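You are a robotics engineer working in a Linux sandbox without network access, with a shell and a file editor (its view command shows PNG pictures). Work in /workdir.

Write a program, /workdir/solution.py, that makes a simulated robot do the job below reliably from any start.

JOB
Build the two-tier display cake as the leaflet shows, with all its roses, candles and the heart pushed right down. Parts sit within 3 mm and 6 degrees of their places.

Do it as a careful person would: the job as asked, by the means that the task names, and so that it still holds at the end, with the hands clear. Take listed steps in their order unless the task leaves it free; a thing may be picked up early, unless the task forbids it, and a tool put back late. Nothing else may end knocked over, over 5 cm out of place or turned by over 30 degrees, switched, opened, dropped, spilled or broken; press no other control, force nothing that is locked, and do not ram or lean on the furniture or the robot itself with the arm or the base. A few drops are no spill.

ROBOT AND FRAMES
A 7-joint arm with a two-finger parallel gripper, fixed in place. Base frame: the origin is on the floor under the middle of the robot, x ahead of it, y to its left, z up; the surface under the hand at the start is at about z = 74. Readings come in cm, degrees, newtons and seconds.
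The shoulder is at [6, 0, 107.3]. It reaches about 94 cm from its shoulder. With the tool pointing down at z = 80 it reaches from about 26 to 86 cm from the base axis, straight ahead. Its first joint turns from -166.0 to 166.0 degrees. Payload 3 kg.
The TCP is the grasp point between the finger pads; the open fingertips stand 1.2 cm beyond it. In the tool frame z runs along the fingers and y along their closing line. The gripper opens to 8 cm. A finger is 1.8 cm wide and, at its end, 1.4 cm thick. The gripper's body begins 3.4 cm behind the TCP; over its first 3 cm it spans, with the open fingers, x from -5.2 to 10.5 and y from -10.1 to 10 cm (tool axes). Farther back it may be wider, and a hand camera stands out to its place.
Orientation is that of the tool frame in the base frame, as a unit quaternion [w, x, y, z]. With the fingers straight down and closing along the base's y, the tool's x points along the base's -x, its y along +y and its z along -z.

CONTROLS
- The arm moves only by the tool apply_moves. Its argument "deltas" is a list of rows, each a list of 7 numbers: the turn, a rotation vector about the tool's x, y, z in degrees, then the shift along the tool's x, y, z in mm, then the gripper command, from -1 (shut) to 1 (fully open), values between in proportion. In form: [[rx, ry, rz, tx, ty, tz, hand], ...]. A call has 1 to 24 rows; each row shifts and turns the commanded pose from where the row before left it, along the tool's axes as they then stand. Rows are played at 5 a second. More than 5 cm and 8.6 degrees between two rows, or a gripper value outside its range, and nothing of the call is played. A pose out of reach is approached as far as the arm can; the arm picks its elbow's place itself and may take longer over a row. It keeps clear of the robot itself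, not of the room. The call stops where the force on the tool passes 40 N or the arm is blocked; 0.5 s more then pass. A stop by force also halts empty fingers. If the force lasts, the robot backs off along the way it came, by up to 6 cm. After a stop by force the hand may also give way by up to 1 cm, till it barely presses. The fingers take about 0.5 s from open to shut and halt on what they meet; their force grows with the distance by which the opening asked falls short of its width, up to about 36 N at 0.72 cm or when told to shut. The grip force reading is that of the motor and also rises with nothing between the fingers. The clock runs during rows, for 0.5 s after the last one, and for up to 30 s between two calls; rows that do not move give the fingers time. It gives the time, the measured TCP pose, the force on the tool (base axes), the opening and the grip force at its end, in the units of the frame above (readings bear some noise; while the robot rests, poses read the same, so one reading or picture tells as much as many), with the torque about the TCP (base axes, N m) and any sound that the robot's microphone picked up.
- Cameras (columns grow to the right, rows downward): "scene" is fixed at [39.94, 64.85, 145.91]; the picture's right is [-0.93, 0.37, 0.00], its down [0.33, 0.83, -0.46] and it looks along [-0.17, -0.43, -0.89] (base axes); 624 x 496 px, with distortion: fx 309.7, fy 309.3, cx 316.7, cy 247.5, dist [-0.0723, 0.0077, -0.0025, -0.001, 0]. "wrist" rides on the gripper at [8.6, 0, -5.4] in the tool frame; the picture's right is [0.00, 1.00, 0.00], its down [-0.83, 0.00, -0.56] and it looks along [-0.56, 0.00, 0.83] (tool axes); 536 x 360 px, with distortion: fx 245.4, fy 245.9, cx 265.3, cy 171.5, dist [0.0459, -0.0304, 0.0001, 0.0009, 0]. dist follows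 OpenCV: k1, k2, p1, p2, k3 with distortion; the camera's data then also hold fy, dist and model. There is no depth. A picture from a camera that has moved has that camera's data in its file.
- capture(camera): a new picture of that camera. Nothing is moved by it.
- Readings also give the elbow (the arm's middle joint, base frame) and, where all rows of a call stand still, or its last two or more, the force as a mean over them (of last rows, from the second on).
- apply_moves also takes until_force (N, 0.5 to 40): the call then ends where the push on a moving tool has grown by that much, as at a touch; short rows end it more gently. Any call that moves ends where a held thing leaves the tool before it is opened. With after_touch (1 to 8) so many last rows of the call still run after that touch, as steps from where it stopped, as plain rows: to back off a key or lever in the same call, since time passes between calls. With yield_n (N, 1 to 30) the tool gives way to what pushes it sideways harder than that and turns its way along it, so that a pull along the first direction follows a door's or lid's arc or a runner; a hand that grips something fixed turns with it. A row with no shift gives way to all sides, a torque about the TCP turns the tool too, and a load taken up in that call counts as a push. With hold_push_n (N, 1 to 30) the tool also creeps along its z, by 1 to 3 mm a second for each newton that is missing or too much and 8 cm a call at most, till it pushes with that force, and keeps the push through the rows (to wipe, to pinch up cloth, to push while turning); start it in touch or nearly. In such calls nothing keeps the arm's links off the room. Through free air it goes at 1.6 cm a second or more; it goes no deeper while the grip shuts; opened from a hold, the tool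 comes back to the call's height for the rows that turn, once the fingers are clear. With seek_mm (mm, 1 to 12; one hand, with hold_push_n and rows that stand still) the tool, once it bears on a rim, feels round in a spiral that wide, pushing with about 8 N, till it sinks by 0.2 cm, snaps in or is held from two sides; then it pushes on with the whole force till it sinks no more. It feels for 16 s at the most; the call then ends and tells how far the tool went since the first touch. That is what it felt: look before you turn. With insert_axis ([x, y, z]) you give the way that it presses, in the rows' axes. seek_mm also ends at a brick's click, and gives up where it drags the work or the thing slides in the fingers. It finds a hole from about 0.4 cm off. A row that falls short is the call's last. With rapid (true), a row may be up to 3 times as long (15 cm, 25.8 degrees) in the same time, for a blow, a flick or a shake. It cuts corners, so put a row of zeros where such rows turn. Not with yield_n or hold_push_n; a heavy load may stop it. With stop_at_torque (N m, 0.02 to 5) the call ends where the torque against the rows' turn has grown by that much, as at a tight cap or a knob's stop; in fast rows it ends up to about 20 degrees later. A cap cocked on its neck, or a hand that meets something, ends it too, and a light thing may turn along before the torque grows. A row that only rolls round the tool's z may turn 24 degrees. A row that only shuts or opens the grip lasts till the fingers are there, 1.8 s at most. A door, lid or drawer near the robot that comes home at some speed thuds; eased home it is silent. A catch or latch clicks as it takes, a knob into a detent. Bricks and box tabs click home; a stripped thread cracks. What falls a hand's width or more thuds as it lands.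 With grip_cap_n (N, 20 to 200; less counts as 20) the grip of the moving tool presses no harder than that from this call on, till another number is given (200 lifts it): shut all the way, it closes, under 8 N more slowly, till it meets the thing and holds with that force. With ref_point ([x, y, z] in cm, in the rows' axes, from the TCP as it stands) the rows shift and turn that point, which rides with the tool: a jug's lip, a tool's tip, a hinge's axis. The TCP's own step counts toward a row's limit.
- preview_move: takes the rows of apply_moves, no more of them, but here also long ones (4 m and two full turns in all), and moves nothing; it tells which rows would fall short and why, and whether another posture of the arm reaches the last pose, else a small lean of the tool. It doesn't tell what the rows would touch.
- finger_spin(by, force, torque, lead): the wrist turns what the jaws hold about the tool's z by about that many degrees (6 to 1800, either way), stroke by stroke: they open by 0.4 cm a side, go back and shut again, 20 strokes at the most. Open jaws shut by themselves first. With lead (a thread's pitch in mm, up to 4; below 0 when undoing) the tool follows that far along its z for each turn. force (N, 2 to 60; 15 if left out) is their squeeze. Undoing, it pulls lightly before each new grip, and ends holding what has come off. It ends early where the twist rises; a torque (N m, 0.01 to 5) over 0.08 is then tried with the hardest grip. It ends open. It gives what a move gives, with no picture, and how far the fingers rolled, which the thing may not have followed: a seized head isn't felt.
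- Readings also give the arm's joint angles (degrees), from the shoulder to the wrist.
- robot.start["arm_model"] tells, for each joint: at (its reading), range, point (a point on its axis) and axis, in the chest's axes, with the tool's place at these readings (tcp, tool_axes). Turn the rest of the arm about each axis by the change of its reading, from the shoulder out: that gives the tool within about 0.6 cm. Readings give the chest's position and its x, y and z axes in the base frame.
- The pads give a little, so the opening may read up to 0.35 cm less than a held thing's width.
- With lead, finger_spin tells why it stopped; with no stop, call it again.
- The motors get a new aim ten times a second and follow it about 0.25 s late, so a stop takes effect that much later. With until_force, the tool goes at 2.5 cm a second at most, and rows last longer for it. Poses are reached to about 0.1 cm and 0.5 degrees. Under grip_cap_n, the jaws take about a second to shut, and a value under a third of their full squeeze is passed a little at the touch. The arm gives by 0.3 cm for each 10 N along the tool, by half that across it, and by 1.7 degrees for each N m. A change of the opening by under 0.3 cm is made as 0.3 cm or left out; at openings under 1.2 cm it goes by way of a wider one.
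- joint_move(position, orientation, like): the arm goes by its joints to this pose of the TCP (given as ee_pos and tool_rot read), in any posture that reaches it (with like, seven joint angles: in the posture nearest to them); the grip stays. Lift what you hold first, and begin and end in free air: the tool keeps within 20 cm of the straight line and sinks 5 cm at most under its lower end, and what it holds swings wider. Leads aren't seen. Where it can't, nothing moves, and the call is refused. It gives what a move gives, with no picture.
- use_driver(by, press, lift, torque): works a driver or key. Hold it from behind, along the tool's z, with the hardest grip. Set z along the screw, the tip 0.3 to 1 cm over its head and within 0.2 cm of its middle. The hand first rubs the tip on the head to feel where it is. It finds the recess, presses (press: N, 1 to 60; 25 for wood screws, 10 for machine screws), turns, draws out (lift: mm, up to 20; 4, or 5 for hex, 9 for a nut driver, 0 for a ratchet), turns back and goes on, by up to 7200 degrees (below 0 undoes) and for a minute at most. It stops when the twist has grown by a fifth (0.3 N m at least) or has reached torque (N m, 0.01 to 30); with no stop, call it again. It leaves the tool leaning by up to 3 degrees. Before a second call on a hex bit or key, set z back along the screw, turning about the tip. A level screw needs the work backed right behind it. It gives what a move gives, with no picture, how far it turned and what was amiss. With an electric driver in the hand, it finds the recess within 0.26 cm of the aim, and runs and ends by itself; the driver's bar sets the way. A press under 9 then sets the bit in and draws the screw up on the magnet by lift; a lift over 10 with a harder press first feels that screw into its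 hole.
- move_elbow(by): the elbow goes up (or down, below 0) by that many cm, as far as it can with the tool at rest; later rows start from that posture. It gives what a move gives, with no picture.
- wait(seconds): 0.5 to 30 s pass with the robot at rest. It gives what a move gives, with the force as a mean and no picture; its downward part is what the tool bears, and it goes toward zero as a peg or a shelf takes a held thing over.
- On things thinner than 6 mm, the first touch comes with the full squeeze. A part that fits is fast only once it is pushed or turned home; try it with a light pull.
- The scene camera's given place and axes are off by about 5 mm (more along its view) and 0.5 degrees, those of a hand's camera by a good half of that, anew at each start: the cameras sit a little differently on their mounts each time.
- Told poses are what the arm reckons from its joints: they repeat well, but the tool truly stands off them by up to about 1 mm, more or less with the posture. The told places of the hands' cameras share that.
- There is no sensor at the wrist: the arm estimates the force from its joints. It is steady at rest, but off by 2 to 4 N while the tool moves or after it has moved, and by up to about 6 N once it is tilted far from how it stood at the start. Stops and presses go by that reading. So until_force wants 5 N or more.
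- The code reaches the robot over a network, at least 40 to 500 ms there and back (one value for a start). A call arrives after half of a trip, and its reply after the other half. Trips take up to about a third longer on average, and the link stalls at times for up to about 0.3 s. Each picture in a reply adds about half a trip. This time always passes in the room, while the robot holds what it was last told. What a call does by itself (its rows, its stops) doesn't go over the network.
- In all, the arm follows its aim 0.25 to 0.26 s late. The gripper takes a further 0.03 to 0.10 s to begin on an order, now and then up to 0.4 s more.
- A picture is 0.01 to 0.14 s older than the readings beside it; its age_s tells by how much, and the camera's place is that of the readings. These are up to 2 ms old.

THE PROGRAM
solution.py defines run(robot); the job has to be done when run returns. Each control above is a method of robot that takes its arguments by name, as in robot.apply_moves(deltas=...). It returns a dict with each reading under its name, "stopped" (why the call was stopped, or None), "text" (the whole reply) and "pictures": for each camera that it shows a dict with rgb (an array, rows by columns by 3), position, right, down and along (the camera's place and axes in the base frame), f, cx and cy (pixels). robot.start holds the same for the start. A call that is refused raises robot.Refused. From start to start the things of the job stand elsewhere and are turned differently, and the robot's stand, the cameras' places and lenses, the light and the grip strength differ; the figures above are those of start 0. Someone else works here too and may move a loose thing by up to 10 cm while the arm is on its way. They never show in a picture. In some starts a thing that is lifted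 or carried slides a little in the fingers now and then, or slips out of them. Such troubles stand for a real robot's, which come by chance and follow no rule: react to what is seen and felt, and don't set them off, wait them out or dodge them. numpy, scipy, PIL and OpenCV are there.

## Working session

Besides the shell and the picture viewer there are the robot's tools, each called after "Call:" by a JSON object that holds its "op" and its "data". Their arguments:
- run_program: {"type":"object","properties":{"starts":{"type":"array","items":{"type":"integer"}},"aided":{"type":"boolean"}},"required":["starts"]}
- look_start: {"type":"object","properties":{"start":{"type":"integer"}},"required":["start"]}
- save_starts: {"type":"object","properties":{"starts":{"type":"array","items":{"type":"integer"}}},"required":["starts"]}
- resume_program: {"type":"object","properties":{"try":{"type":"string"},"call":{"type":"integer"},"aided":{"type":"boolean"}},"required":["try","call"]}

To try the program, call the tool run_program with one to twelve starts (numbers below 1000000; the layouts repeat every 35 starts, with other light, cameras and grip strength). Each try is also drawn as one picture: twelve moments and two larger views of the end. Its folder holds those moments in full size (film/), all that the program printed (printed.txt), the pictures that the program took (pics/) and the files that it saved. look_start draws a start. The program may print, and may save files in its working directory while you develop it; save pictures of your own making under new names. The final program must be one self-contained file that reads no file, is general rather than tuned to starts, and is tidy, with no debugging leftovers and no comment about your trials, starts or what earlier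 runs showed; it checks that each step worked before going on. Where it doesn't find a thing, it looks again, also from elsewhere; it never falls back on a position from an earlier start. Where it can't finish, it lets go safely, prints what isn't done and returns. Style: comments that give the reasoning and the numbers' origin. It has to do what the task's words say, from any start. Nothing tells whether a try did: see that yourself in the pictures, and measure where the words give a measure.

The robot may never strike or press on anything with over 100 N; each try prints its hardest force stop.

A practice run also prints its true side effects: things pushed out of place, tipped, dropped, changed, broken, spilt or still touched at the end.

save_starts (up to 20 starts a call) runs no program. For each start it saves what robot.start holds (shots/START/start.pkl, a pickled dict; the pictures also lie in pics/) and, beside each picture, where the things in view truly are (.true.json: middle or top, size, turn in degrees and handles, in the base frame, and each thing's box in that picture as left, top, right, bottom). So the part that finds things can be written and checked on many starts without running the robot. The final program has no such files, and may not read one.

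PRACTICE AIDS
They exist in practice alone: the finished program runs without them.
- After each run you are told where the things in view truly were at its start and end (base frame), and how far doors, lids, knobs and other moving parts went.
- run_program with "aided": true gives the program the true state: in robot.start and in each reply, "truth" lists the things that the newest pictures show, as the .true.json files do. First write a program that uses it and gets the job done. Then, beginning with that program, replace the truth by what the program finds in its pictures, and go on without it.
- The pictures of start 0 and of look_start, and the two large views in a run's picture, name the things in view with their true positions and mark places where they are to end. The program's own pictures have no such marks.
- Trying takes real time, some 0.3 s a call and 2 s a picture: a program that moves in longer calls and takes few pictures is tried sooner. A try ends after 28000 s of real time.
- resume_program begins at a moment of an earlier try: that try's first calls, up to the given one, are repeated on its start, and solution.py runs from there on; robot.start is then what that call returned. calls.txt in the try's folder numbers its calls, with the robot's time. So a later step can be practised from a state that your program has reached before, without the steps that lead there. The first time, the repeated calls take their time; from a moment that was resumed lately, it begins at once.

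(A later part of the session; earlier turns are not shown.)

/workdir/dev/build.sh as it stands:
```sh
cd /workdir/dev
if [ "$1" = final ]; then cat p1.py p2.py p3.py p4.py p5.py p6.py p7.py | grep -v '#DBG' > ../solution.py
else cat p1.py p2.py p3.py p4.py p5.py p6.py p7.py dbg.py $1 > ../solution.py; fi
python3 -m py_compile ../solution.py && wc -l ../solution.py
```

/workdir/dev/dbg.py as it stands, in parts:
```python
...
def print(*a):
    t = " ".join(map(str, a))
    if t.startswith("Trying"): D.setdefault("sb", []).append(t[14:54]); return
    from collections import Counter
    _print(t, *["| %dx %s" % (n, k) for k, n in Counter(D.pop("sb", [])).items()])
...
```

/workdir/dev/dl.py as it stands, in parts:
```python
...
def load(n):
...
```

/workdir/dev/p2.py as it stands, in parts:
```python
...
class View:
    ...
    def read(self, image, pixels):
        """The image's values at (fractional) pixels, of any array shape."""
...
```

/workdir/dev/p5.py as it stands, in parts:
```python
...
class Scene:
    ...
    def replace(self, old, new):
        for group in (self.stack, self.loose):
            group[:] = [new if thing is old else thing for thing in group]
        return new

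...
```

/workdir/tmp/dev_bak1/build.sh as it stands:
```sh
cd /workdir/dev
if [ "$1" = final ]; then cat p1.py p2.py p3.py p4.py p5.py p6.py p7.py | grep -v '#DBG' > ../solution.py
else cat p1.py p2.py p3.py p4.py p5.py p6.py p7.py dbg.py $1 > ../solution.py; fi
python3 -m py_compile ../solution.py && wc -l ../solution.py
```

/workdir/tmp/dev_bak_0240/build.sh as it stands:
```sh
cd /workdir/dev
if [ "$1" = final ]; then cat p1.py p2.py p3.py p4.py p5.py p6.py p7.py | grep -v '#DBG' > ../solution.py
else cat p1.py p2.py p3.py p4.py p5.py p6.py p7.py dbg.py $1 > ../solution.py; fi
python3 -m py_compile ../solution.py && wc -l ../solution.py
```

Call:
{"op": "run_program", "data": {"starts": [110,111,112,113,114,115,116,117,118,119,120,121], "aided": false}}

```text
start 110: the program ran to its end; ended at 1212 s after 691 calls; force stops 0; side effects: none; picture: runs/064_start110/film.png
truly, at the start (base frame, cm): cake pillar middle [49.3, 29.0, 75.1], turned -95.0 degrees; sugar rose middle [56.9, -25.8, 76.7], turned -93.0 degrees; cake pillar middle [68.8, 9.9, 75.1], turned 77.0 degrees; sugar rose middle [56.6, -31.0, 76.7], turned -93.0 degrees; cake pillar middle [66.5, 14.1, 75.1], turned 98.0 degrees; sugar rose middle [56.3, -36.2, 76.7], turned -93.0 degrees; cake pillar middle [90.3, 19.2, 75.1], turned -70.0 degrees; sugar rose middle [62.1, -26.0, 76.7], turned -93.0 degrees; separator plate middle [71.4, 25.0, 77.6], turned -83.0 degrees; top tier middle [81.2, 9.0, 76.7], turned -89.0 degrees; heart topper middle [84.4, -40.2, 74.6], turned -22.0 degrees; cake candle middle [61.8, -31.2, 78.9], turned -93.0 degrees; cake candle middle [61.5, -36.4, 78.9], turned -93.0 degrees; cake candle middle [67.3, -26.3, 78.9], turned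 -93.0 degrees; cake candle middle [67.0, -31.5, 78.9], turned -93.0 degrees; pillar block middle [58.1, 20.1, 75.5], turned -90.0 degrees
truly, at the end (base frame, cm): cake pillar middle [72.9, -12.4, 83.9], turned 160.0 degrees; cake pillar middle [64.2, -12.4, 83.9], turned 122.0 degrees; sugar rose middle [68.7, -15.8, 81.9], turned 137.0 degrees; cake pillar middle [64.2, -3.6, 83.9], turned 37.0 degrees; sugar rose middle [60.8, -8.0, 81.9], turned 137.0 degrees; separator plate middle [68.6, -7.9, 87.8], turned -180.0 degrees; top tier middle [68.5, -7.9, 90.3], turned 90.0 degrees; heart topper middle [68.6, -7.9, 95.5], turned 90.0 degrees; cake candle middle [66.1, -5.5, 95.0], turned 67.0 degrees; cake candle middle [70.9, -10.3, 95.0], turned 148.0 degrees; cake candle middle [70.9, -5.5, 95.0], turned 47.0 degrees; cake candle middle [66.1, -10.3, 95.0], turned -56.0 degrees; display cake middle [68.6, -8.0, 78.1], turned -90.0 degrees; decoration block middle [61.8, -31.2, 75.5], turned -93.0 degrees; pillar block middle [58.1, 20.1, 75.5], turned -90.0 degrees
The cake is built.

start 111: the program ran to its end; ended at 1224 s after 638 calls; force stops 0; side effects: none; picture: runs/064_start111/film.png
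truly, at the start (base frame, cm): cake pillar middle [10.2, 67.6, 75.1], turned -17.0 degrees; sugar rose middle [53.8, 32.4, 76.7], turned -53.0 degrees; cake pillar middle [21.4, 62.6, 75.1], turned -135.0 degrees; sugar rose middle [57.0, 28.3, 76.7], turned -53.0 degrees; cake pillar middle [26.2, 48.9, 75.1], turned 21.0 degrees; sugar rose middle [60.1, 24.1, 76.7], turned -53.0 degrees; cake pillar middle [21.6, 41.8, 75.1], turned -131.0 degrees; sugar rose middle [58.0, 35.6, 76.7], turned -53.0 degrees; separator plate middle [29.9, 82.9, 77.6], turned -13.0 degrees; top tier middle [46.9, 74.6, 76.7], turned -45.0 degrees; heart topper middle [79.1, 41.0, 74.6], turned 132.0 degrees; cake candle middle [61.1, 31.4, 78.9], turned -53.0 degrees; cake candle middle [64.3, 27.3, 78.9], turned -53.0 degrees; cake candle middle [62.1, 38.7, 78.9], turned -53.0 degrees; cake candle middle [65.3, 34.6, 78.9], turned -53.0 degrees; pillar block middle [26.9, 64.4, 75.5], turned -45.0 degrees
truly, at the end (base frame, cm): cake pillar middle [50.7, 47.2, 83.9], turned -146.0 degrees; cake pillar middle [44.4, 53.4, 83.9], turned 41.0 degrees; sugar rose middle [56.2, 47.9, 81.9], turned -178.0 degrees; sugar rose middle [45.0, 58.9, 81.9], turned 166.0 degrees; sugar rose middle [45.1, 47.9, 81.9], turned -147.0 degrees; separator plate middle [50.7, 53.5, 87.8], turned -45.0 degrees; top tier middle [50.6, 53.4, 90.3], turned 46.0 degrees; heart topper middle [88.3, 44.1, 74.6], turned 133.0 degrees; cake candle middle [61.1, 31.4, 78.9], turned -53.0 degrees; cake candle middle [64.2, 27.3, 78.9], turned -53.0 degrees; cake candle middle [62.1, 38.7, 78.9], turned -53.0 degrees; cake candle middle [65.2, 34.5, 78.9], turned -53.0 degrees; display cake middle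 [50.6, 53.4, 78.1], turned -45.0 degrees; decoration block middle [61.1, 31.4, 75.5], turned -53.0 degrees; pillar block middle [26.9, 64.4, 75.5], turned -45.0 degrees
Trying again: the arm was stopped: stopped in row 11: the held thing left the tool; the commanded pose is now the measured one.
Trying again: the tier does not sit in its place.
Trying again: the heart is not where it was.
Trying again: the hand can't get at the heart.
Trying again: the hand can't get at the heart.
Trying again: the hand can't get at the heart.
Trying again: the hand can't get at the heart.
Trying again: the hand can't get at the heart.
Trying again: the hand can't get at the heart.
Trying again: the hand can't get at the heart.
Trying again: the hand can't get at the heart.
Trying again: the hand can't get at the heart.
Trying again: the hand can't get at the heart.
Trying again: the hand can't get at the heart.
Trying again: the hand can't get at the heart.
Trying again: the hand can't get at the heart.
Trying again: the hand can't get at the heart.
Not in place: 1 of 1 heart, 4 of 4 candle.

start 112: the program ran to its end; ended at 1556 s after 801 calls; force stops 0; side effects: none; picture: runs/064_start112/film.png
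truly, at the start (base frame, cm): cake pillar middle [49.1, 76.2, 75.1], turned 40.0 degrees; sugar rose middle [66.2, 19.8, 76.7], turned -23.0 degrees; cake pillar middle [25.8, 28.9, 75.1], turned 102.0 degrees; sugar rose middle [71.0, 17.8, 76.7], turned -23.0 degrees; cake pillar middle [37.9, 37.9, 75.1], turned -130.0 degrees; sugar rose middle [75.8, 15.8, 76.7], turned -23.0 degrees; cake pillar middle [61.3, 58.4, 75.1], turned -41.0 degrees; sugar rose middle [68.2, 24.6, 76.7], turned -23.0 degrees; separator plate middle [31.3, 70.0, 77.6], turned -38.0 degrees; top tier middle [50.6, 63.0, 76.7], turned -45.0 degrees; heart topper middle [53.3, 13.2, 74.6], turned -179.0 degrees; cake candle middle [73.0, 22.6, 78.9], turned -23.0 degrees; cake candle middle [77.8, 20.6, 78.9], turned -23.0 degrees; cake candle middle [70.2, 29.4, 78.9], turned -23.0 degrees; cake candle middle [75.0, 27.4, 78.9], turned -23.0 degrees; pillar block middle [30.5, 53.8, 75.5], turned -45.0 degrees
truly, at the end (base frame, cm): cake pillar middle [54.2, 36.6, 83.9], turned -127.0 degrees; sugar rose middle [59.7, 48.3, 81.9], turned -78.0 degrees; sugar rose middle [59.7, 37.3, 81.9], turned 172.0 degrees; cake pillar middle [54.2, 49.0, 83.9], turned 26.0 degrees; sugar rose middle [48.7, 48.3, 81.9], turned 43.0 degrees; cake pillar middle [48.0, 42.8, 83.9], turned 94.0 degrees; sugar rose middle [48.7, 37.4, 81.9], turned -179.0 degrees; separator plate middle [54.2, 42.8, 87.8], turned 134.0 degrees; top tier middle [54.2, 42.8, 90.3], turned -136.0 degrees; heart topper middle [54.2, 42.8, 95.5], turned 135.0 degrees; cake candle middle [57.6, 42.8, 95.0], turned -18.0 degrees; cake candle middle [50.8, 42.9, 95.0], turned 142.0 degrees; cake candle middle [54.3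, 46.2, 95.0], turned -19.0 degrees; cake candle middle [54.2, 39.4, 95.0], turned 80.0 degrees; display cake middle [54.2, 42.8, 78.1], turned -45.0 degrees; pillar block middle [30.5, 53.8, 75.5], turned -45.0 degrees
The cake is built.

start 113: the program ran to its end; ended at 1001 s after 589 calls; force stops 0; side effects: none; picture: runs/064_start113/film.png
truly, at the start (base frame, cm): cake pillar middle [37.3, 57.9, 75.1], turned 44.0 degrees; sugar rose middle [68.1, 33.7, 76.7], turned -52.0 degrees; cake pillar middle [37.8, 32.8, 75.1], turned -16.0 degrees; sugar rose middle [71.2, 29.6, 76.7], turned -52.0 degrees; cake pillar middle [12.2, 61.0, 75.1], turned 163.0 degrees; sugar rose middle [74.4, 25.4, 76.7], turned -52.0 degrees; cake pillar middle [19.2, 53.6, 75.1], turned 12.0 degrees; sugar rose middle [72.2, 36.9, 76.7], turned -52.0 degrees; separator plate middle [31.4, 75.4, 77.6], turned -33.0 degrees; top tier middle [47.0, 66.5, 76.7], turned -45.0 degrees; heart topper middle [49.6, 23.2, 74.6], turned -100.0 degrees; cake candle middle [75.4, 32.7, 78.9], turned -52.0 degrees; cake candle middle [78.5, 28.6, 78.9], turned -52.0 degrees; cake candle middle [76.3, 40.0, 78.9], turned -52.0 degrees; cake candle middle [79.5, 35.9, 78.9], turned -52.0 degrees; display cake middle [50.6, 46.4, 78.1], turned -45.0 degrees
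truly, at the end (base frame, cm): cake pillar middle [44.5, 46.4, 83.9], turned 58.0 degrees; sugar rose middle [45.1, 40.9, 81.9], turned -97.0 degrees; cake pillar middle [50.6, 40.2, 83.9], turned -164.0 degrees; sugar rose middle [45.1, 51.9, 81.9], turned -86.0 degrees; cake pillar middle [50.7, 52.6, 83.9], turned 34.0 degrees; sugar rose middle [56.2, 40.8, 81.9], turned -178.0 degrees; separator plate middle [50.7, 46.5, 87.8], turned 135.0 degrees; top tier middle [50.7, 46.5, 90.3], turned 135.0 degrees; heart topper middle [50.7, 46.4, 95.5], turned 136.0 degrees; cake candle middle [54.1, 46.4, 95.0], turned -17.0 degrees; cake candle middle [50.7, 49.9, 95.0], turned 2.0 degrees; cake candle middle [47.3, 46.5, 95.0], turned -57.0 degrees; cake candle middle [50.7, 43.1, 95.0], turned -38.0 degrees; display cake middle [50.6, 46.4, 78.1], turned -45.0 degrees; pillar block middle [26.9, 57.3, 75.5], turned -45.0 degrees
Trying again: the block has been moved.
The cake is built.

start 114: the program ran to its end; ended at 1217 s after 616 calls; force stops 0; side effects: none; picture: runs/064_start114/film.png
truly, at the start (base frame, cm): cake pillar middle [39.8, 23.7, 75.1], turned -170.0 degrees; sugar rose middle [48.2, -24.4, 76.7], turned -98.0 degrees; cake pillar middle [31.7, 4.9, 75.1], turned -113.0 degrees; sugar rose middle [47.5, -29.6, 76.7], turned -98.0 degrees; cake pillar middle [41.7, 9.2, 75.1], turned 125.0 degrees; sugar rose middle [46.8, -34.7, 76.7], turned -98.0 degrees; cake pillar middle [78.1, 25.9, 75.1], turned 174.0 degrees; sugar rose middle [53.4, -25.1, 76.7], turned -98.0 degrees; separator plate middle [63.0, 29.7, 77.6], turned -80.0 degrees; top tier middle [69.7, 14.4, 76.7], turned -91.0 degrees;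 heart topper middle [71.2, -22.2, 74.6], turned 166.0 degrees; cake candle middle [52.7, -30.3, 78.9], turned -98.0 degrees; cake candle middle [52.0, -35.4, 78.9], turned -98.0 degrees; cake candle middle [58.5, -25.8, 78.9], turned -98.0 degrees; cake candle middle [57.8, -31.0, 78.9], turned -98.0 degrees; display cake middle [58.6, -3.0, 78.1], turned -90.0 degrees
truly, at the end (base frame, cm): cake pillar middle [63.0, -7.4, 83.9], turned -137.0 degrees; sugar rose middle [58.6, 4.8, 81.9], turned 123.0 degrees; cake pillar middle [54.2, -7.4, 83.9], turned 164.0 degrees; sugar rose middle [58.7, -10.8, 81.9], turned 33.0 degrees; cake pillar middle [54.2, 1.3, 83.9], turned 11.0 degrees; sugar rose middle [50.8, -3.1, 81.9], turned 112.0 degrees; separator plate middle [58.7, -3.0, 87.8], turned -90.0 degrees; top tier middle [58.7, -3.1, 90.3], turned -180.0 degrees; heart topper middle [58.7, -3.1, 95.5], turned -89.0 degrees; cake candle middle [61.1, -0.7, 95.0], turned -26.0 degrees; cake candle middle [56.2, -0.7, 95.0], turned 173.0 degrees; cake candle middle [61.1, -5.5, 95.0], turned 32.0 degrees; cake candle middle [56.3, -5.5, 95.0], turned 143.0 degrees; display cake middle [58.6, -3.0, 78.1], turned -90.0 degrees; pillar block middle [49.6, 21.5, 75.5], turned -90.0 degrees; decoration block middle [52.7, -30.2, 75.5], turned -98.0 degrees
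Trying again: the pillar is not where it was.
The cake is built.

start 115: the program ran to its end; ended at 1076 s after 564 calls; force stops 0; side effects: none; picture: runs/064_start115/film.png
truly, at the start (base frame, cm): cake pillar middle [44.3, -5.6, 75.1], turned -120.0 degrees; sugar rose middle [69.5, -32.9, 76.7], turned -120.0 degrees; cake pillar middle [43.4, 11.4, 75.1], turned -180.0 degrees; sugar rose middle [67.0, -37.5, 76.7], turned -120.0 degrees; cake pillar middle [35.4, 14.5, 75.1], turned 117.0 degrees; sugar rose middle [64.4, -42.0, 76.7], turned -120.0 degrees; cake pillar middle [61.3, 4.7, 75.1], turned -18.0 degrees; sugar rose middle [74.0, -35.5, 76.7], turned -120.0 degrees; separator plate middle [68.6, 19.5, 77.6], turned -70.0 degrees; top tier middle [75.3, 3.8, 76.7], turned -90.0 degrees; heart topper middle [42.9, -25.3, 74.6], turned -56.0 degrees; cake candle middle [71.5, -40.0, 78.9], turned -120.0 degrees; cake candle middle [68.9, -44.5, 78.9], turned -120.0 degrees; cake candle middle [78.6, -38.1, 78.9], turned -120.0 degrees; cake candle middle [76.0, -42.6, 78.9], turned -120.0 degrees; display cake middle [63.6, -13.0, 78.1], turned -90.0 degrees
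truly, at the end (base frame, cm): cake pillar middle [59.3, -17.4, 83.9], turned -178.0 degrees; sugar rose middle [63.6, -20.8, 81.9], turned -99.0 degrees; cake pillar middle [68.0, -17.4, 83.9], turned -158.0 degrees; cake pillar middle [59.2, -8.6, 83.9], turned 3.0 degrees; sugar rose middle [55.8, -13.0, 81.9], turned -70.0 degrees; separator plate middle [63.6, -12.9, 87.8], turned -179.0 degrees; top tier middle [63.5, -13.0, 90.3], turned 180.0 degrees; heart topper middle [63.5, -12.9, 95.5], turned 90.0 degrees; cake candle middle [66.0, -10.6, 95.0], turned 170.0 degrees; cake candle middle [65.9, -15.4, 95.0], turned 21.0 degrees; cake candle middle [61.2, -10.6, 95.0], turned -120.0 degrees; cake candle middle [61.1, -15.4, 95.0], turned -68.0 degrees; display cake middle [63.6, -13.0, 78.1], turned -90.0 degrees; pillar block middle [54.6, 11.5, 75.5], turned -90.0 degrees
The cake is built.

start 116: the program ran to its end; ended at 1157 s after 527 calls; force stops 0; side effects: none; picture: runs/064_start116/film.png
truly, at the start (base frame, cm): cake pillar middle [45.4, 24.9, 75.1], turned 93.0 degrees; sugar rose middle [65.2, -12.3, 76.7], turned -102.0 degrees; cake pillar middle [46.1, 40.0, 75.1], turned 64.0 degrees; sugar rose middle [64.1, -17.4, 76.7], turned -102.0 degrees; cake pillar middle [40.6, 1.3, 75.1], turned 127.0 degrees; sugar rose middle [63.0, -22.5, 76.7], turned -102.0 degrees; cake pillar middle [44.3, 12.9, 75.1], turned -98.0 degrees; sugar rose middle [70.2, -13.4, 76.7], turned -102.0 degrees; separator plate middle [68.8, 42.9, 77.6], turned -48.0 degrees; top tier middle [72.5, 24.8, 76.7], turned -101.0 degrees; heart topper middle [38.5, -5.3, 74.6], turned -89.0 degrees; cake candle middle [69.2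, -18.4, 78.9], turned -102.0 degrees; cake candle middle [68.1, -23.5, 78.9], turned -102.0 degrees; cake candle middle [75.3, -14.4, 78.9], turned -102.0 degrees; cake candle middle [74.3, -19.5, 78.9], turned -102.0 degrees; pillar block middle [54.6, 31.5, 75.5], turned -90.0 degrees
truly, at the end (base frame, cm): cake pillar middle [59.2, 2.6, 83.9], turned 151.0 degrees; cake pillar middle [59.2, 11.4, 83.9], turned 69.0 degrees; sugar rose middle [63.7, -0.8, 81.9], turned 139.0 degrees; cake pillar middle [68.0, 2.6, 83.9], turned -129.0 degrees; sugar rose middle [63.6, 14.7, 81.9], turned 39.0 degrees; sugar rose middle [55.8, 6.9, 81.9], turned 149.0 degrees; separator plate middle [63.7, 6.9, 87.8], turned 180.0 degrees; top tier middle [63.7, 6.9, 90.3], turned -179.0 degrees; heart topper middle [63.7, 6.9, 95.5], turned 91.0 degrees; cake candle middle [66.1, 9.3, 95.0], turned -133.0 degrees; cake candle middle [61.3, 9.3, 95.0], turned -113.0 degrees; cake candle middle [61.4, 4.5, 95.0], turned 178.0 degrees; cake candle middle [66.2, 4.5, 95.0], turned 88.0 degrees; display cake middle [63.6, 7.0, 78.1], turned -90.0 degrees; pillar block middle [54.6, 31.5, 75.5], turned -90.0 degrees
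The cake is built.

start 117: the program ran to its end; ended at 1068 s after 622 calls; force stops 0; side effects: none; picture: runs/064_start117/film.png
truly, at the start (base frame, cm): cake pillar middle [26.9, 46.6, 75.1], turned -154.0 degrees; sugar rose middle [59.4, 18.1, 76.7], turned -33.0 degrees; cake pillar middle [34.8, 38.8, 75.1], turned 160.0 degrees; sugar rose middle [63.7, 15.2, 76.7], turned -33.0 degrees; cake pillar middle [43.1, 55.9, 75.1], turned 61.0 degrees; sugar rose middle [68.1, 12.4, 76.7], turned -33.0 degrees; cake pillar middle [13.5, 48.1, 75.1], turned 23.0 degrees; sugar rose middle [62.2, 22.4, 76.7], turned -33.0 degrees; separator plate middle [42.4, 74.8, 77.6], turned -38.0 degrees; top tier middle [50.6, 63.0, 76.7], turned -45.0 degrees; heart topper middle [87.8, 28.0, 74.6], turned -110.0 degrees; cake candle middle [66.6, 19.6, 78.9], turned -33.0 degrees; cake candle middle [70.9, 16.8, 78.9], turned -33.0 degrees; cake candle middle [65.0, 26.8, 78.9], turned -33.0 degrees; cake candle middle [69.4, 24.0, 78.9], turned -33.0 degrees; pillar block middle [30.5, 53.8, 75.5], turned -45.0 degrees
truly, at the end (base frame, cm): cake pillar middle [54.1, 49.0, 83.9], turned 6.0 degrees; sugar rose middle [59.6, 48.4, 81.9], turned 82.0 degrees; cake pillar middle [54.2, 36.7, 83.9], turned 128.0 degrees; sugar rose middle [48.7, 48.4, 81.9], turned -168.0 degrees; cake pillar middle [48.0, 42.9, 83.9], turned 50.0 degrees; sugar rose middle [48.7, 37.3, 81.9], turned -158.0 degrees; sugar rose middle [59.7, 37.4, 81.9], turned 162.0 degrees; separator plate middle [54.2, 42.8, 87.8], turned -45.0 degrees; top tier middle [54.2, 42.9, 90.3], turned 134.0 degrees; heart topper middle [54.2, 42.9, 95.5], turned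 135.0 degrees; cake candle middle [54.3, 46.2, 95.0], turned 2.0 degrees; cake candle middle [57.6, 42.8, 95.0], turned 13.0 degrees; cake candle middle [54.2, 39.4, 95.0], turned 2.0 degrees; cake candle middle [50.8, 42.9, 95.0], turned 132.0 degrees; display cake middle [54.2, 42.9, 78.1], turned -45.0 degrees; pillar block middle [30.5, 53.8, 75.5], turned -45.0 degrees
Trying again: the fingers missed the pillar.
The cake is built.

start 118: the program ran to its end; ended at 1265 s after 642 calls; force stops 0; side effects: none; picture: runs/064_start118/film.png
truly, at the start (base frame, cm): cake pillar middle [41.6, 5.7, 75.1], turned -170.0 degrees; sugar rose middle [51.0, -30.7, 76.7], turned -81.0 degrees; cake pillar middle [40.9, 17.6, 75.1], turned -11.0 degrees; sugar rose middle [51.8, -35.9, 76.7], turned -81.0 degrees; cake pillar middle [64.7, 5.0, 75.1], turned -176.0 degrees; sugar rose middle [68.2, -48.0, 76.1], turned -177.0 degrees; cake pillar middle [44.2, -17.5, 75.1], turned -65.0 degrees; sugar rose middle [56.1, -29.9, 76.7], turned -81.0 degrees; separator plate middle [68.9, 19.4, 77.6], turned -80.0 degrees; top tier middle [75.3, 3.8, 76.7], turned -90.0 degrees; heart topper middle [76.7, -40.9, 74.6], turned -91.0 degrees; cake candle middle [56.9, -35.0, 78.9], turned -81.0 degrees; cake candle middle [57.8, -40.2, 78.9], turned -81.0 degrees; cake candle middle [61.2, -29.1, 78.9], turned -81.0 degrees; cake candle middle [62.1, -34.2, 78.9], turned -81.0 degrees; decoration block middle [56.9, -35.0, 75.5], turned -81.0 degrees
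truly, at the end (base frame, cm): cake pillar middle [59.2, -17.4, 83.9], turned 159.0 degrees; sugar rose middle [63.7, -20.8, 81.9], turned 129.0 degrees; cake pillar middle [59.2, -8.6, 83.9], turned 13.0 degrees; sugar rose middle [55.8, -13.0, 81.9], turned -59.0 degrees; cake pillar middle [68.0, -17.4, 83.9], turned -149.0 degrees; sugar rose middle [63.6, -5.2, 81.9], turned 90.0 degrees; separator plate middle [63.6, -13.0, 87.8], turned 180.0 degrees; top tier middle [63.6, -13.0, 90.3], turned 179.0 degrees; heart topper middle [63.6, -13.0, 95.5], turned 90.0 degrees; cake candle middle [66.0, -10.6, 95.0], turned 19.0 degrees; cake candle middle [66.0, -15.4, 95.0], turned -81.0 degrees; cake candle middle [61.2, -15.4, 95.0], turned 168.0 degrees; cake candle middle [61.3, -10.5, 95.0], turned -70.0 degrees; display cake middle [63.6, -13.0, 78.1], turned -90.0 degrees; decoration block middle [56.9, -35.0, 75.5], turned -81.0 degrees; pillar block middle [54.6, 11.5, 75.5], turned -90.0 degrees
The cake is built.

start 119: the program ran to its end; ended at 1086 s after 581 calls; force stops 0; side effects: none; picture: runs/064_start119/film.png
truly, at the start (base frame, cm): cake pillar middle [38.4, 58.8, 75.1], turned 73.0 degrees; sugar rose middle [55.0, 17.2, 76.7], turned -10.0 degrees; cake pillar middle [18.2, 44.2, 75.1], turned 51.0 degrees; sugar rose middle [60.1, 16.4, 76.7], turned -10.0 degrees; cake pillar middle [17.2, 54.2, 75.1], turned -143.0 degrees; sugar rose middle [65.2, 15.5, 76.7], turned -10.0 degrees; cake pillar middle [30.6, 39.0, 75.1], turned -34.0 degrees; sugar rose middle [55.8, 22.4, 76.7], turned -10.0 degrees; separator plate middle [36.8, 79.6, 77.6], turned -56.0 degrees; top tier middle [47.0, 66.5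, 76.7], turned -45.0 degrees; heart topper middle [78.9, 30.3, 74.6], turned 2.0 degrees; cake candle middle [61.0, 21.5, 78.9], turned -10.0 degrees; cake candle middle [66.1, 20.6, 78.9], turned -10.0 degrees; cake candle middle [56.7, 27.5, 78.9], turned -10.0 degrees; cake candle middle [61.9, 26.6, 78.9], turned -10.0 degrees; decoration block middle [61.0, 21.5, 75.5], turned -10.0 degrees
truly, at the end (base frame, cm): cake pillar middle [44.5, 46.4, 83.9], turned 34.0 degrees; sugar rose middle [45.1, 40.9, 81.9], turned 5.0 degrees; cake pillar middle [50.7, 40.2, 83.9], turned -177.0 degrees; sugar rose middle [45.1, 51.9, 81.9], turned -95.0 degrees; sugar rose middle [56.2, 40.9, 81.9], turned -175.0 degrees; separator plate middle [50.8, 46.4, 87.8], turned -45.0 degrees; top tier middle [50.8, 46.3, 90.3], turned 135.0 degrees; heart topper middle [50.8, 46.3, 95.5], turned 135.0 degrees; cake candle middle [47.4, 46.3, 95.0], turned 156.0 degrees; cake candle middle [54.2, 46.4, 95.0], turned -96.0 degrees; cake candle middle [50.8, 49.8, 95.0], turned 73.0 degrees; cake candle middle [50.8, 42.9, 95.0], turned 25.0 degrees; display cake middle [50.6, 46.4, 78.1], turned -45.0 degrees; decoration block middle [61.0, 21.5, 75.5], turned -10.0 degrees; pillar block middle [26.9, 57.3, 75.5], turned -45.0 degrees
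The cake is built.

start 120: the program ran to its end; ended at 1423 s after 695 calls; force stops 0; side effects: none; picture: runs/064_start120/film.png
truly, at the start (base frame, cm): cake pillar middle [5.9, 71.1, 75.1], turned -21.0 degrees; sugar rose middle [49.0, 26.5, 76.7], turned -31.0 degrees; cake pillar middle [8.2, 49.0, 75.1], turned 113.0 degrees; sugar rose middle [53.5, 23.8, 76.7], turned -31.0 degrees; cake pillar middle [16.5, 56.6, 75.1], turned 91.0 degrees; sugar rose middle [58.0, 21.1, 76.7], turned -31.0 degrees; cake pillar middle [55.6, 63.8, 75.1], turned 56.0 degrees; sugar rose middle [51.7, 30.9, 76.7], turned -31.0 degrees; separator plate middle [21.8, 81.8, 77.6], turned -42.0 degrees; top tier middle [39.3, 75.7, 76.7], turned -33.0 degrees; heart topper middle [65.8, 50.4, 74.6], turned -178.0 degrees; cake candle middle [56.2, 28.2, 78.9], turned -31.0 degrees; cake candle middle [60.6, 25.5, 78.9], turned -31.0 degrees; cake candle middle [54.4, 35.4, 78.9], turned -31.0 degrees; cake candle middle [58.9, 32.7, 78.9], turned -31.0 degrees; pillar block middle [19.9, 64.4, 75.5], turned -45.0 degrees
truly, at the end (base frame, cm): sugar rose middle [49.1, 58.9, 81.9], turned -57.0 degrees; sugar rose middle [38.0, 58.9, 81.9], turned 15.0 degrees; cake pillar middle [43.5, 47.2, 83.9], turned -167.0 degrees; sugar rose middle [38.0, 47.8, 81.9], turned 154.0 degrees; cake pillar middle [37.3, 53.4, 83.9], turned -138.0 degrees; sugar rose middle [49.0, 47.9, 81.9], turned 175.0 degrees; separator plate middle [43.5, 53.5, 87.8], turned 135.0 degrees; top tier middle [43.5, 53.3, 90.3], turned 135.0 degrees; heart topper middle [43.5, 53.3, 95.5], turned 136.0 degrees; cake candle middle [43.5, 49.9, 95.0], turned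 155.0 degrees; cake candle middle [46.9, 53.4, 95.0], turned -15.0 degrees; cake candle middle [43.4, 56.7, 95.0], turned -76.0 degrees; cake candle middle [40.0, 53.3, 95.0], turned 15.0 degrees; display cake middle [43.5, 53.4, 78.1], turned -45.0 degrees; pillar block middle [19.9, 64.4, 75.5], turned -45.0 degrees
Trying again: the arm can't swing there.
The cake is built.

start 121: the program ran to its end; ended at 1449 s after 739 calls; force stops 0; side effects: none; picture: runs/064_start121/film.png
truly, at the start (base frame, cm): cake pillar middle [3.1, 64.4, 75.1], turned -3.0 degrees; sugar rose middle [49.7, 25.7, 76.7], turned -14.0 degrees; cake pillar middle [26.9, 73.5, 75.1], turned -6.0 degrees; sugar rose middle [54.7, 24.5, 76.7], turned -14.0 degrees; cake pillar middle [50.4, 68.2, 75.1], turned 156.0 degrees; sugar rose middle [59.8, 23.2, 76.7], turned -14.0 degrees; cake pillar middle [10.3, 60.9, 75.1], turned -34.0 degrees; sugar rose middle [51.0, 30.8, 76.7], turned -14.0 degrees; separator plate middle [24.0, 84.6, 77.6], turned -22.0 degrees; top tier middle [38.1, 72.9, 76.7], turned -46.0 degrees; heart topper middle [64.4, 47.8, 74.6], turned -83.0 degrees; cake candle middle [56.0, 29.5, 78.9], turned -14.0 degrees; cake candle middle [61.0, 28.3, 78.9], turned -14.0 degrees; cake candle middle [52.2, 35.8, 78.9], turned -14.0 degrees; cake candle middle [57.3, 34.6, 78.9], turned -14.0 degrees; pillar block middle [19.9, 64.4, 75.5], turned -45.0 degrees
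truly, at the end (base frame, cm): cake pillar middle [43.5, 59.6, 83.9], turned 33.0 degrees; cake pillar middle [43.6, 47.2, 83.9], turned 72.0 degrees; sugar rose middle [38.0, 58.9, 81.9], turned 20.0 degrees; cake pillar middle [37.4, 53.4, 83.9], turned 60.0 degrees; sugar rose middle [49.1, 48.0, 81.9], turned -163.0 degrees; sugar rose middle [38.0, 48.0, 81.9], turned -178.0 degrees; separator plate middle [43.6, 53.5, 87.8], turned -135.0 degrees; top tier middle [43.6, 53.5, 90.3], turned 135.0 degrees; heart topper middle [43.6, 53.5, 95.5], turned 136.0 degrees; cake candle middle [40.2, 53.5, 95.0], turned -149.0 degrees; cake candle middle [47.0, 53.5, 95.0], turned 30.0 degrees; cake candle middle [43.6, 56.9, 95.0], turned 40.0 degrees; cake candle middle [43.6, 50.2, 95.0], turned 168.0 degrees; display cake middle [43.6, 53.5, 78.1], turned -45.0 degrees; pillar block middle [19.9, 64.4, 75.5], turned -45.0 degrees; decoration block middle [56.1, 29.5, 75.5], turned -14.0 degrees
The cake is built.
```

View /workdir/runs/064_start111/film.png

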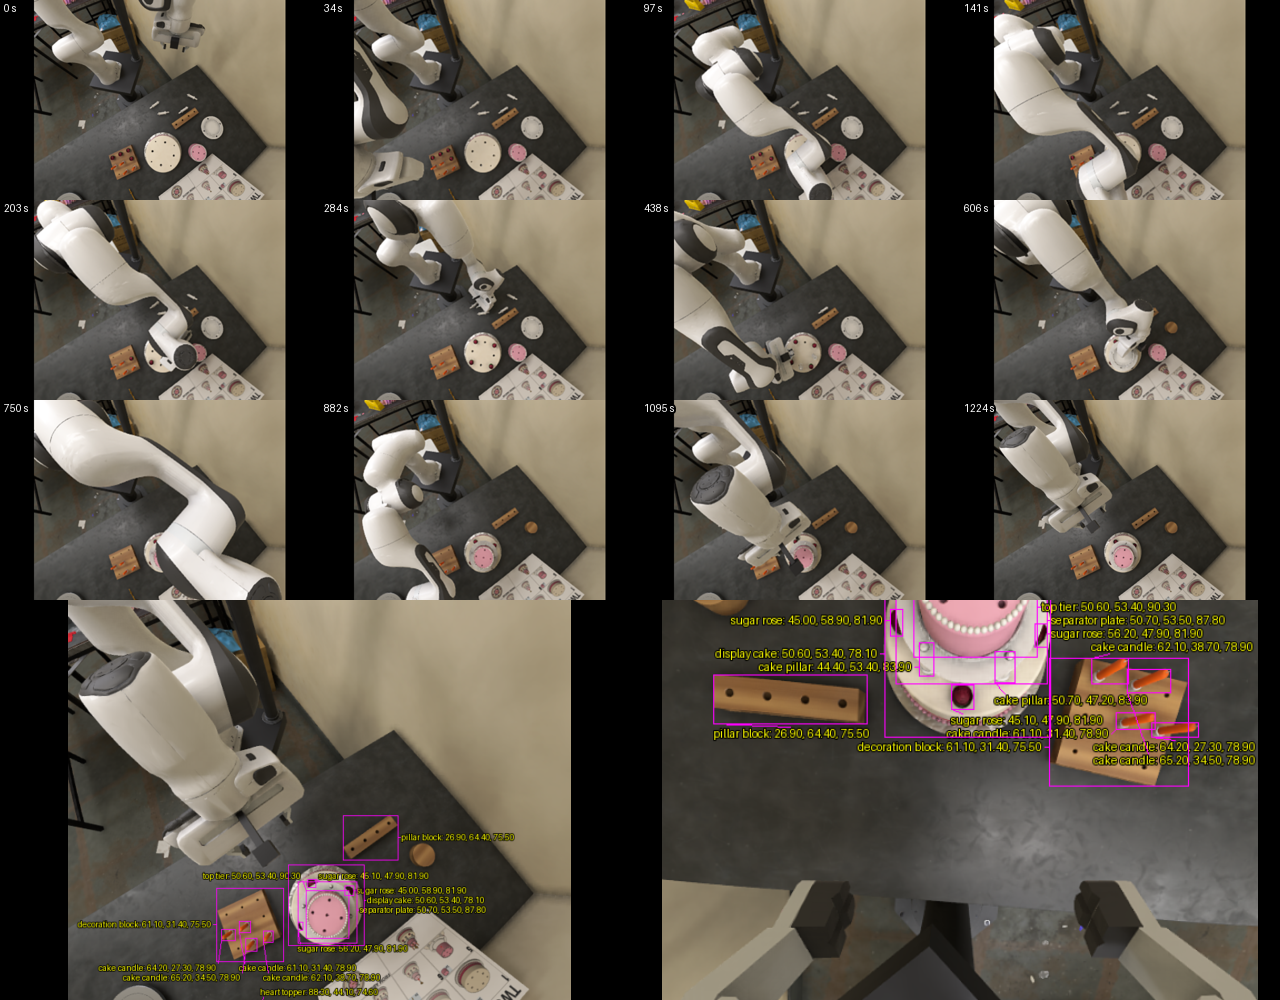

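```bash
cd /workdir; ls runs/064_start111/pics | wc -l; awk '/capture/{n++} {print n, $0}' runs/064_start111/calls.txt | grep capture | sed -n 72,100p | awk '{printf "%s:%s@%s ", $1,$2,$3}'; ls runs/064_start111/pics | sed -n '150,153p'; sed -n '/^ARM\|^JOINT/,/^def finger_points/p' dev/p1.py | head -130
```

```text
318
72:389@680.2 73:397@695.2 74:404@709.5 75:412@723.0 76:415@726.3 77:417@729.2 78:419@733.4 79:421@734.9 80:423@738.9 81:425@741.8 82:427@745.0 83:429@747.4 84:431@750.2 85:433@753.3 86:435@763.9 87:437@766.8 88:439@769.6 89:441@774.1 90:448@784.2 91:456@799.6 92:458@800.6 93:466@813.8 94:470@819.5 95:475@829.0 96:480@839.4 97:482@843.1 98:485@850.4 99:487@855.6 100:489@859.3 445_wrist.png
453_wrist.json
453_wrist.png
462_wrist.json
```

```bash
cd /workdir; bash dev/build.sh; sed -n '/^# The arm/,/^def gap/p' dev/p1.py | sed -n 1,150p
```

```text
2751 ../solution.py
# The arm's kinematics (link lengths and joint ranges as robot.start["arm_model"] has them)
# --------------------------------------------------------------------------------------

SHOULDER = np.array([6.0, 0.0, 107.3])
UPPER_ARM = np.array([8.25, 0.0, 31.6])
FOREARM = np.array([-8.25, 0.0, 38.4])
WRIST_TO_TCP = np.array([-8.8, 0.0, 20.7])
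# Joint 4 reads 27 degrees with the arm stretched; 36 keeps it off that singular posture.
RANGES = np.array([[-164, 164], [-99, 99], [-164, 164], [36, 174], [-164, 164], [-33, 179],
                   [-209, 119]], float)


def about_z(a):
    R = np.zeros(np.shape(a) + (3, 3))
    R[..., 0, 0] = R[..., 1, 1] = np.cos(a)
    R[..., 1, 0] = np.sin(a)
    R[..., 0, 1] = -np.sin(a)
    R[..., 2, 2] = 1
    return R


def about_y(a):
    R = np.zeros(np.shape(a) + (3, 3))
    R[..., 0, 0] = R[..., 2, 2] = np.cos(a)
    R[..., 0, 2] = np.sin(a)
    R[..., 2, 0] = -np.sin(a)
    R[..., 1, 1] = 1
    return R


def chain(joints):
    """For one posture: the seven joints' axes, a point on each, the TCP and the tool's axes."""
    q = np.radians(joints)
    z, y = about_z(q), about_y(q)
    first = z[0] @ y[1]
    upper = first @ z[2]
    elbow = SHOULDER + upper @ UPPER_ARM
    fore = upper @ y[3]
    wrist = elbow + fore @ FOREARM
    last = fore @ z[4] @ y[5]
    p = wrist + last @ WRIST_TO_TCP
    axes = np.array([UP, first[:, 1], upper[:, 2], upper[:, 1], fore[:, 2], last[:, 1], last[:, 2]])
    return axes, np.array([SHOULDER] * 3 + [elbow, wrist, wrist, p]), p, last @ z[6]


def forward(joints):
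    return chain(joints)[2:]


def follow(joints, p, R):
    """The posture that a short straight move ends in: the arm turns its joints least."""
    q = np.array(joints, float)
    for _ in range(8):
        axes, points, now, facing = chain(q)
        # Turns count 30 cm to the radian, about the length of the hand and wrist.
        error = np.concatenate([p - now, 30 * cv2.Rodrigues(R @ facing.T)[0].ravel()])
        if np.abs(error).max() < 0.05:
            return q if ((q > RANGES[:, 0]) & (q < RANGES[:, 1])).all() else None
        J = np.hstack([np.cross(axes, now - points), 30 * axes]).T
        q += np.degrees(J.T @ np.linalg.solve(J @ J.T + 0.5 * np.eye(6), error))
    return None


def postures(p, R):
    """All postures that reach a tool pose, in closed form for each 3 degrees of joint 7."""
    q7 = np.radians(np.arange(RANGES[6, 0], RANGES[6, 1], 3.0))
    last = R @ about_z(-q7)
    to_shoulder = np.einsum("nji,nj->ni", last, SHOULDER - p + last @ WRIST_TO_TCP)
    a, b = np.linalg.norm(UPPER_ARM), np.linalg.norm(FOREARM)
    cosine = ((to_shoulder ** 2).sum(1) - a * a - b * b) / (2 * a * b)
    stretched = np.arctan2(UPPER_ARM[0], UPPER_ARM[2]) - np.arctan2(FOREARM[0], FOREARM[2])
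    q4 = np.arccos(np.clip(cosine, -1, 1)) + stretched
    in_forearm = -(FOREARM + about_y(-q4) @ UPPER_ARM)
    ratio = in_forearm[:, 2] / np.hypot(to_shoulder[:, 0], to_shoulder[:, 2])
    wrist = p - last @ WRIST_TO_TCP - SHOULDER
    # The wrist keeps 20 cm from the robot's own column.
    ok = ((np.abs(cosine) < 1) & (np.abs(ratio) < 1)
          & (np.linalg.norm(np.maximum(wrist, [-np.inf, -np.inf, 0]), axis=1) > 20))
    if not ok.any():
        return np.empty((0, 7))
    q7, last, to_shoulder, q4, in_forearm, ratio = (
        v[ok] for v in (q7, last, to_shoulder, q4, in_forearm, ratio))
    found = []
    for sign in (1, -1):
        q6 = sign * np.arccos(ratio) - np.arctan2(to_shoulder[:, 0], to_shoulder[:, 2])
        w = np.einsum("nij,nj->ni", about_y(q6), to_shoulder)
        q5 = np.arctan2(0, in_forearm[:, 0]) - np.arctan2(w[:, 1], w[:, 0])
        upper = last @ about_y(-q6) @ about_z(-q5) @ about_y(-q4)
        for side in (1, -1):
            found.append(np.column_stack([
                np.arctan2(side * upper[:, 1, 2], side * upper[:, 0, 2]),
                side * np.arccos(np.clip(upper[:, 2, 2], -1, 1)),
                np.arctan2(side * upper[:, 2, 1], -side * upper[:, 2, 0]), q4, q5, q6, q7]))
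    middle = RANGES.mean(1)
    q = wrap(np.degrees(np.vstack(found)) - middle) + middle
    facing = np.abs(wrap(q[:, 0] - azimuth(p - SHOULDER))) < 75
    return q[((q > RANGES[:, 0]) & (q < RANGES[:, 1])).all(1) & facing]


def strain(q):
    """How awkward a posture is: near a joint's end, elbow swung out, leaning back."""
    margin = np.minimum(q - RANGES[:, 0] + [0, 0, 0, 12, 0, 0, 0], RANGES[:, 1] - q)
    return ((np.maximum(0, 25 - margin) ** 2).sum(-1) / 100 + (q[..., 2] / 50) ** 2
            + (q[..., 4] / 110) ** 2 + (np.maximum(0, -25 - q[..., 1]) / 15) ** 2)


def best_posture(p, R):
    q = postures(p, R)
    return q[np.argmin(strain(q))] if len(q) else None


# --------------------------------------------------------------------------------------
# Room for the hand: points on the robot against simple solids
# --------------------------------------------------------------------------------------

def box_skin(xs, ys, zs, step):
    """Points on the faces of a box."""
    axes = [np.linspace(lo, hi, int(np.ceil((hi - lo) / step)) + 1) for lo, hi in (xs, ys, zs)]
    grid = np.stack(np.meshgrid(*axes, indexing="ij"), -1)
    outer = np.ones(grid.shape[:3], bool)
    outer[1:-1, 1:-1, 1:-1] = False
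    return grid[outer]


def hand_body():
    """The gripper's body in the tool frame, as measured on its pictures and by touch."""
    body = box_skin((-2.2, 2.2), (-9.2, 9.2), (-10.5, -3.4), 0.8)
    back = -3.4 - body[:, 2]
    body[:, 0] *= 1 + back / 17
    body[:, 1] *= 1 + 0.1 * np.minimum(back / 1.5, 1)
    camera = box_skin((-1.3, 1.3), (-2.1, 2.1), (-2.4, 0.1), 0.8) @ CAMERA_BLOCK.T + CAMERA_PLACE
    bracket = np.linspace([8.5, 0, -7], [3, 0, -10], 8)
    return np.vstack([body, camera, bracket + [0, 1, 0], bracket - [0, 1, 0],
                      box_skin((-5.2, -2.5), (-2.1, 2.1), (-9.2, -4.6), 0.8),
                      box_skin((-3.6, 3.6), (-9, 9), (-17, -10.5), 1.8)])


def finger():
    """One finger, y counted outward from its pad: 1.4 thick at the tip, 2.4 farther back."""
    points = box_skin((-0.9, 0.9), (0, 1.35), (-3.4, 1.2), 0.46)
    back = np.clip((-0.3 - points[:, 2]) / 1.7, 0, 1)
    points[:, 0] *= 1 + 0.17 * back
    points[:, 1] *= 1 + 0.78 * back
    return points


CAMERA_PLACE = np.array([8.6, 0.0, -5.4])
CAMERA_AXES = np.column_stack([[0, 1, 0], [-0.8275, 0, -0.5613], [-0.5613, 0, 0.8275]])
CAMERA_BLOCK = CAMERA_AXES[:, [1, 0, 2]]
HAND_BODY, FINGER = hand_body(), finger()
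```

Call:
{"op": "run_program", "data": {"starts": [111], "aided": true}}

```text
start 111: the program ran to its end; ended at 1055 s after 604 calls; force stops 0; side effects: none; picture: runs/065_start111/film.png
truly, at the start (base frame, cm): cake pillar middle [10.2, 67.6, 75.1], turned -17.0 degrees; sugar rose middle [53.8, 32.4, 76.7], turned -53.0 degrees; cake pillar middle [21.4, 62.6, 75.1], turned -135.0 degrees; sugar rose middle [57.0, 28.3, 76.7], turned -53.0 degrees; cake pillar middle [26.2, 48.9, 75.1], turned 21.0 degrees; sugar rose middle [60.1, 24.1, 76.7], turned -53.0 degrees; cake pillar middle [21.6, 41.8, 75.1], turned -131.0 degrees; sugar rose middle [58.0, 35.6, 76.7], turned -53.0 degrees; separator plate middle [29.9, 82.9, 77.6], turned -13.0 degrees; top tier middle [46.9, 74.6, 76.7], turned -45.0 degrees; heart topper middle [79.1, 41.0, 74.6], turned 132.0 degrees; cake candle middle [61.1, 31.4, 78.9], turned -53.0 degrees; cake candle middle [64.3, 27.3, 78.9], turned -53.0 degrees; cake candle middle [62.1, 38.7, 78.9], turned -53.0 degrees; cake candle middle [65.3, 34.6, 78.9], turned -53.0 degrees; pillar block middle [26.9, 64.4, 75.5], turned -45.0 degrees
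truly, at the end (base frame, cm): cake pillar middle [50.6, 47.2, 83.9], turned -154.0 degrees; cake pillar middle [44.5, 53.5, 83.9], turned 34.0 degrees; sugar rose middle [45.2, 58.9, 81.9], turned -69.0 degrees; sugar rose middle [56.1, 47.9, 81.9], turned -98.0 degrees; sugar rose middle [45.1, 48.0, 81.9], turned 101.0 degrees; separator plate middle [50.6, 53.4, 87.8], turned -46.0 degrees; top tier middle [50.6, 53.4, 90.3], turned 44.0 degrees; heart topper middle [50.6, 53.5, 95.5], turned 134.0 degrees; cake candle middle [47.2, 53.4, 95.0], turned -59.0 degrees; cake candle middle [54.0, 53.4, 95.0], turned -138.0 degrees; cake candle middle [50.7, 56.9, 95.0], turned -109.0 degrees; display cake middle [50.6, 53.4, 78.1], turned -45.0 degrees; decoration block middle [61.1, 31.4, 75.5], turned -53.0 degrees; pillar block middle [26.9, 64.4, 75.5], turned -45.0 degrees
The cake is built.
VERDICT ro3 0.09 t0 | pi2 0.06 t0 | pl1 0.06 t0 y-1 | ti1 0.08 t0 y-1 | he1 0.09 t0 y-1 | ca3 0.09 t0
```

```bash
cd /workdir; python3 - <<'E'
import glob,json,cv2,numpy as np
fs=sorted(glob.glob('runs/064_start111/pics/*_wrist.png'))
sel=[f for f in fs if 412<=int(f.split('/')[-1][:3])<=490]
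print([f.split('/')[-1][:3] for f in sel])
print(open(sel[0].replace('.png','.json')).read()[:400])
ims=[]
for f in sel:
    j=json.load(open(f.replace('.png','.json')))
    im=cv2.resize(cv2.imread(f),(268,180),interpolation=cv2.INTER_AREA); cv2.putText(im,f.split('/')[-1][:3],(3,14),0,.5,(0,255,255),1); ims.append(im)
while len(ims)%5: ims.append(ims[0]*0)
cv2.imwrite('tmp/a.png',np.vstack([np.hstack(ims[i:i+5]) for i in range(0,len(ims),5)]))
E
```

```text
['422', '424', '426', '428', '430', '437', '445', '453', '462', '465', '467', '469', '471', '473', '475', '477', '479', '481', '484', '486', '488', '490']
{"position": [46.94, 74.42, 101.01], "right": [0.168, -0.9858, 0.0004], "down": [-0.9787, -0.1667, 0.1197], "along": [-0.1179, -0.0205, -0.9928], "f": 245.4, "cx": 265.3, "cy": 171.5, "fy": 245.9, "dist": [0.0459, -0.0304, 0.0001, 0.0009, 0], "model": "radial", "age_s": 0.035}
```

View /workdir/tmp/a.png

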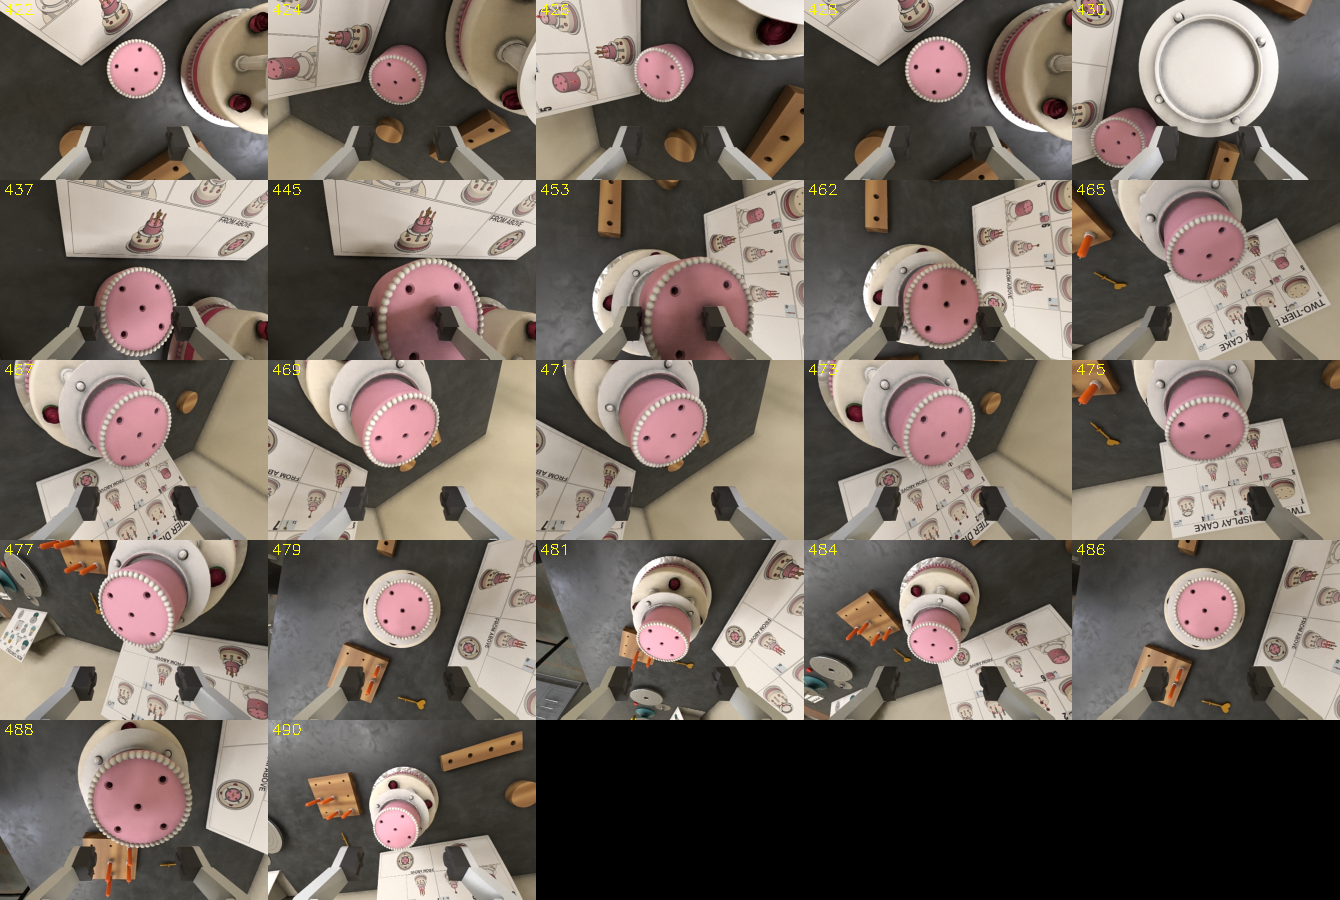

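```bash
cd /workdir; cat > tmp/strip.py <<'E'
import glob,json,cv2,numpy as np,sys
fs=sorted(glob.glob('runs/*%s/pics/*_wrist.png'%sys.argv[1]))
sel=[f for f in fs if int(sys.argv[2])<=int(f.split('/')[-1].split('_')[0])<=int(sys.argv[3])]
ims=[]
for f in sel:
    im=cv2.resize(cv2.imread(f),(268,180),interpolation=cv2.INTER_AREA); cv2.putText(im,f.split('/')[-1][:3],(3,14),0,.5,(0,255,255),1); ims.append(im)
while len(ims)%5: ims.append(ims[0]*0)
cv2.imwrite('tmp/a.png',np.vstack([np.hstack(ims[i:i+5]) for i in range(0,len(ims),5)]))
E
python3 tmp/strip.py 064_start111 491 545; sed -n 491,545p runs/064_start111/calls.txt | awk '{printf "%s:%s ", $1,substr($4,1,1)}'
```

```text
491:c 492:a 493:c 494:j 495:j 496:c 497:j 498:j 499:c 500:a 501:a 502:c 503:j 504:c 505:j 506:j 507:c 508:a 509:c 510:a 511:a 512:c 513:a 514:c 515:a 516:a 517:c 518:a 519:c 520:a 521:a 522:c 523:a 524:c 525:j 526:j 527:c 528:a 529:c 530:a 531:a 532:c 533:a 534:c 535:a 536:a 537:c 538:a 539:c 540:a 541:a 542:c 543:a 544:c 545:a 
```

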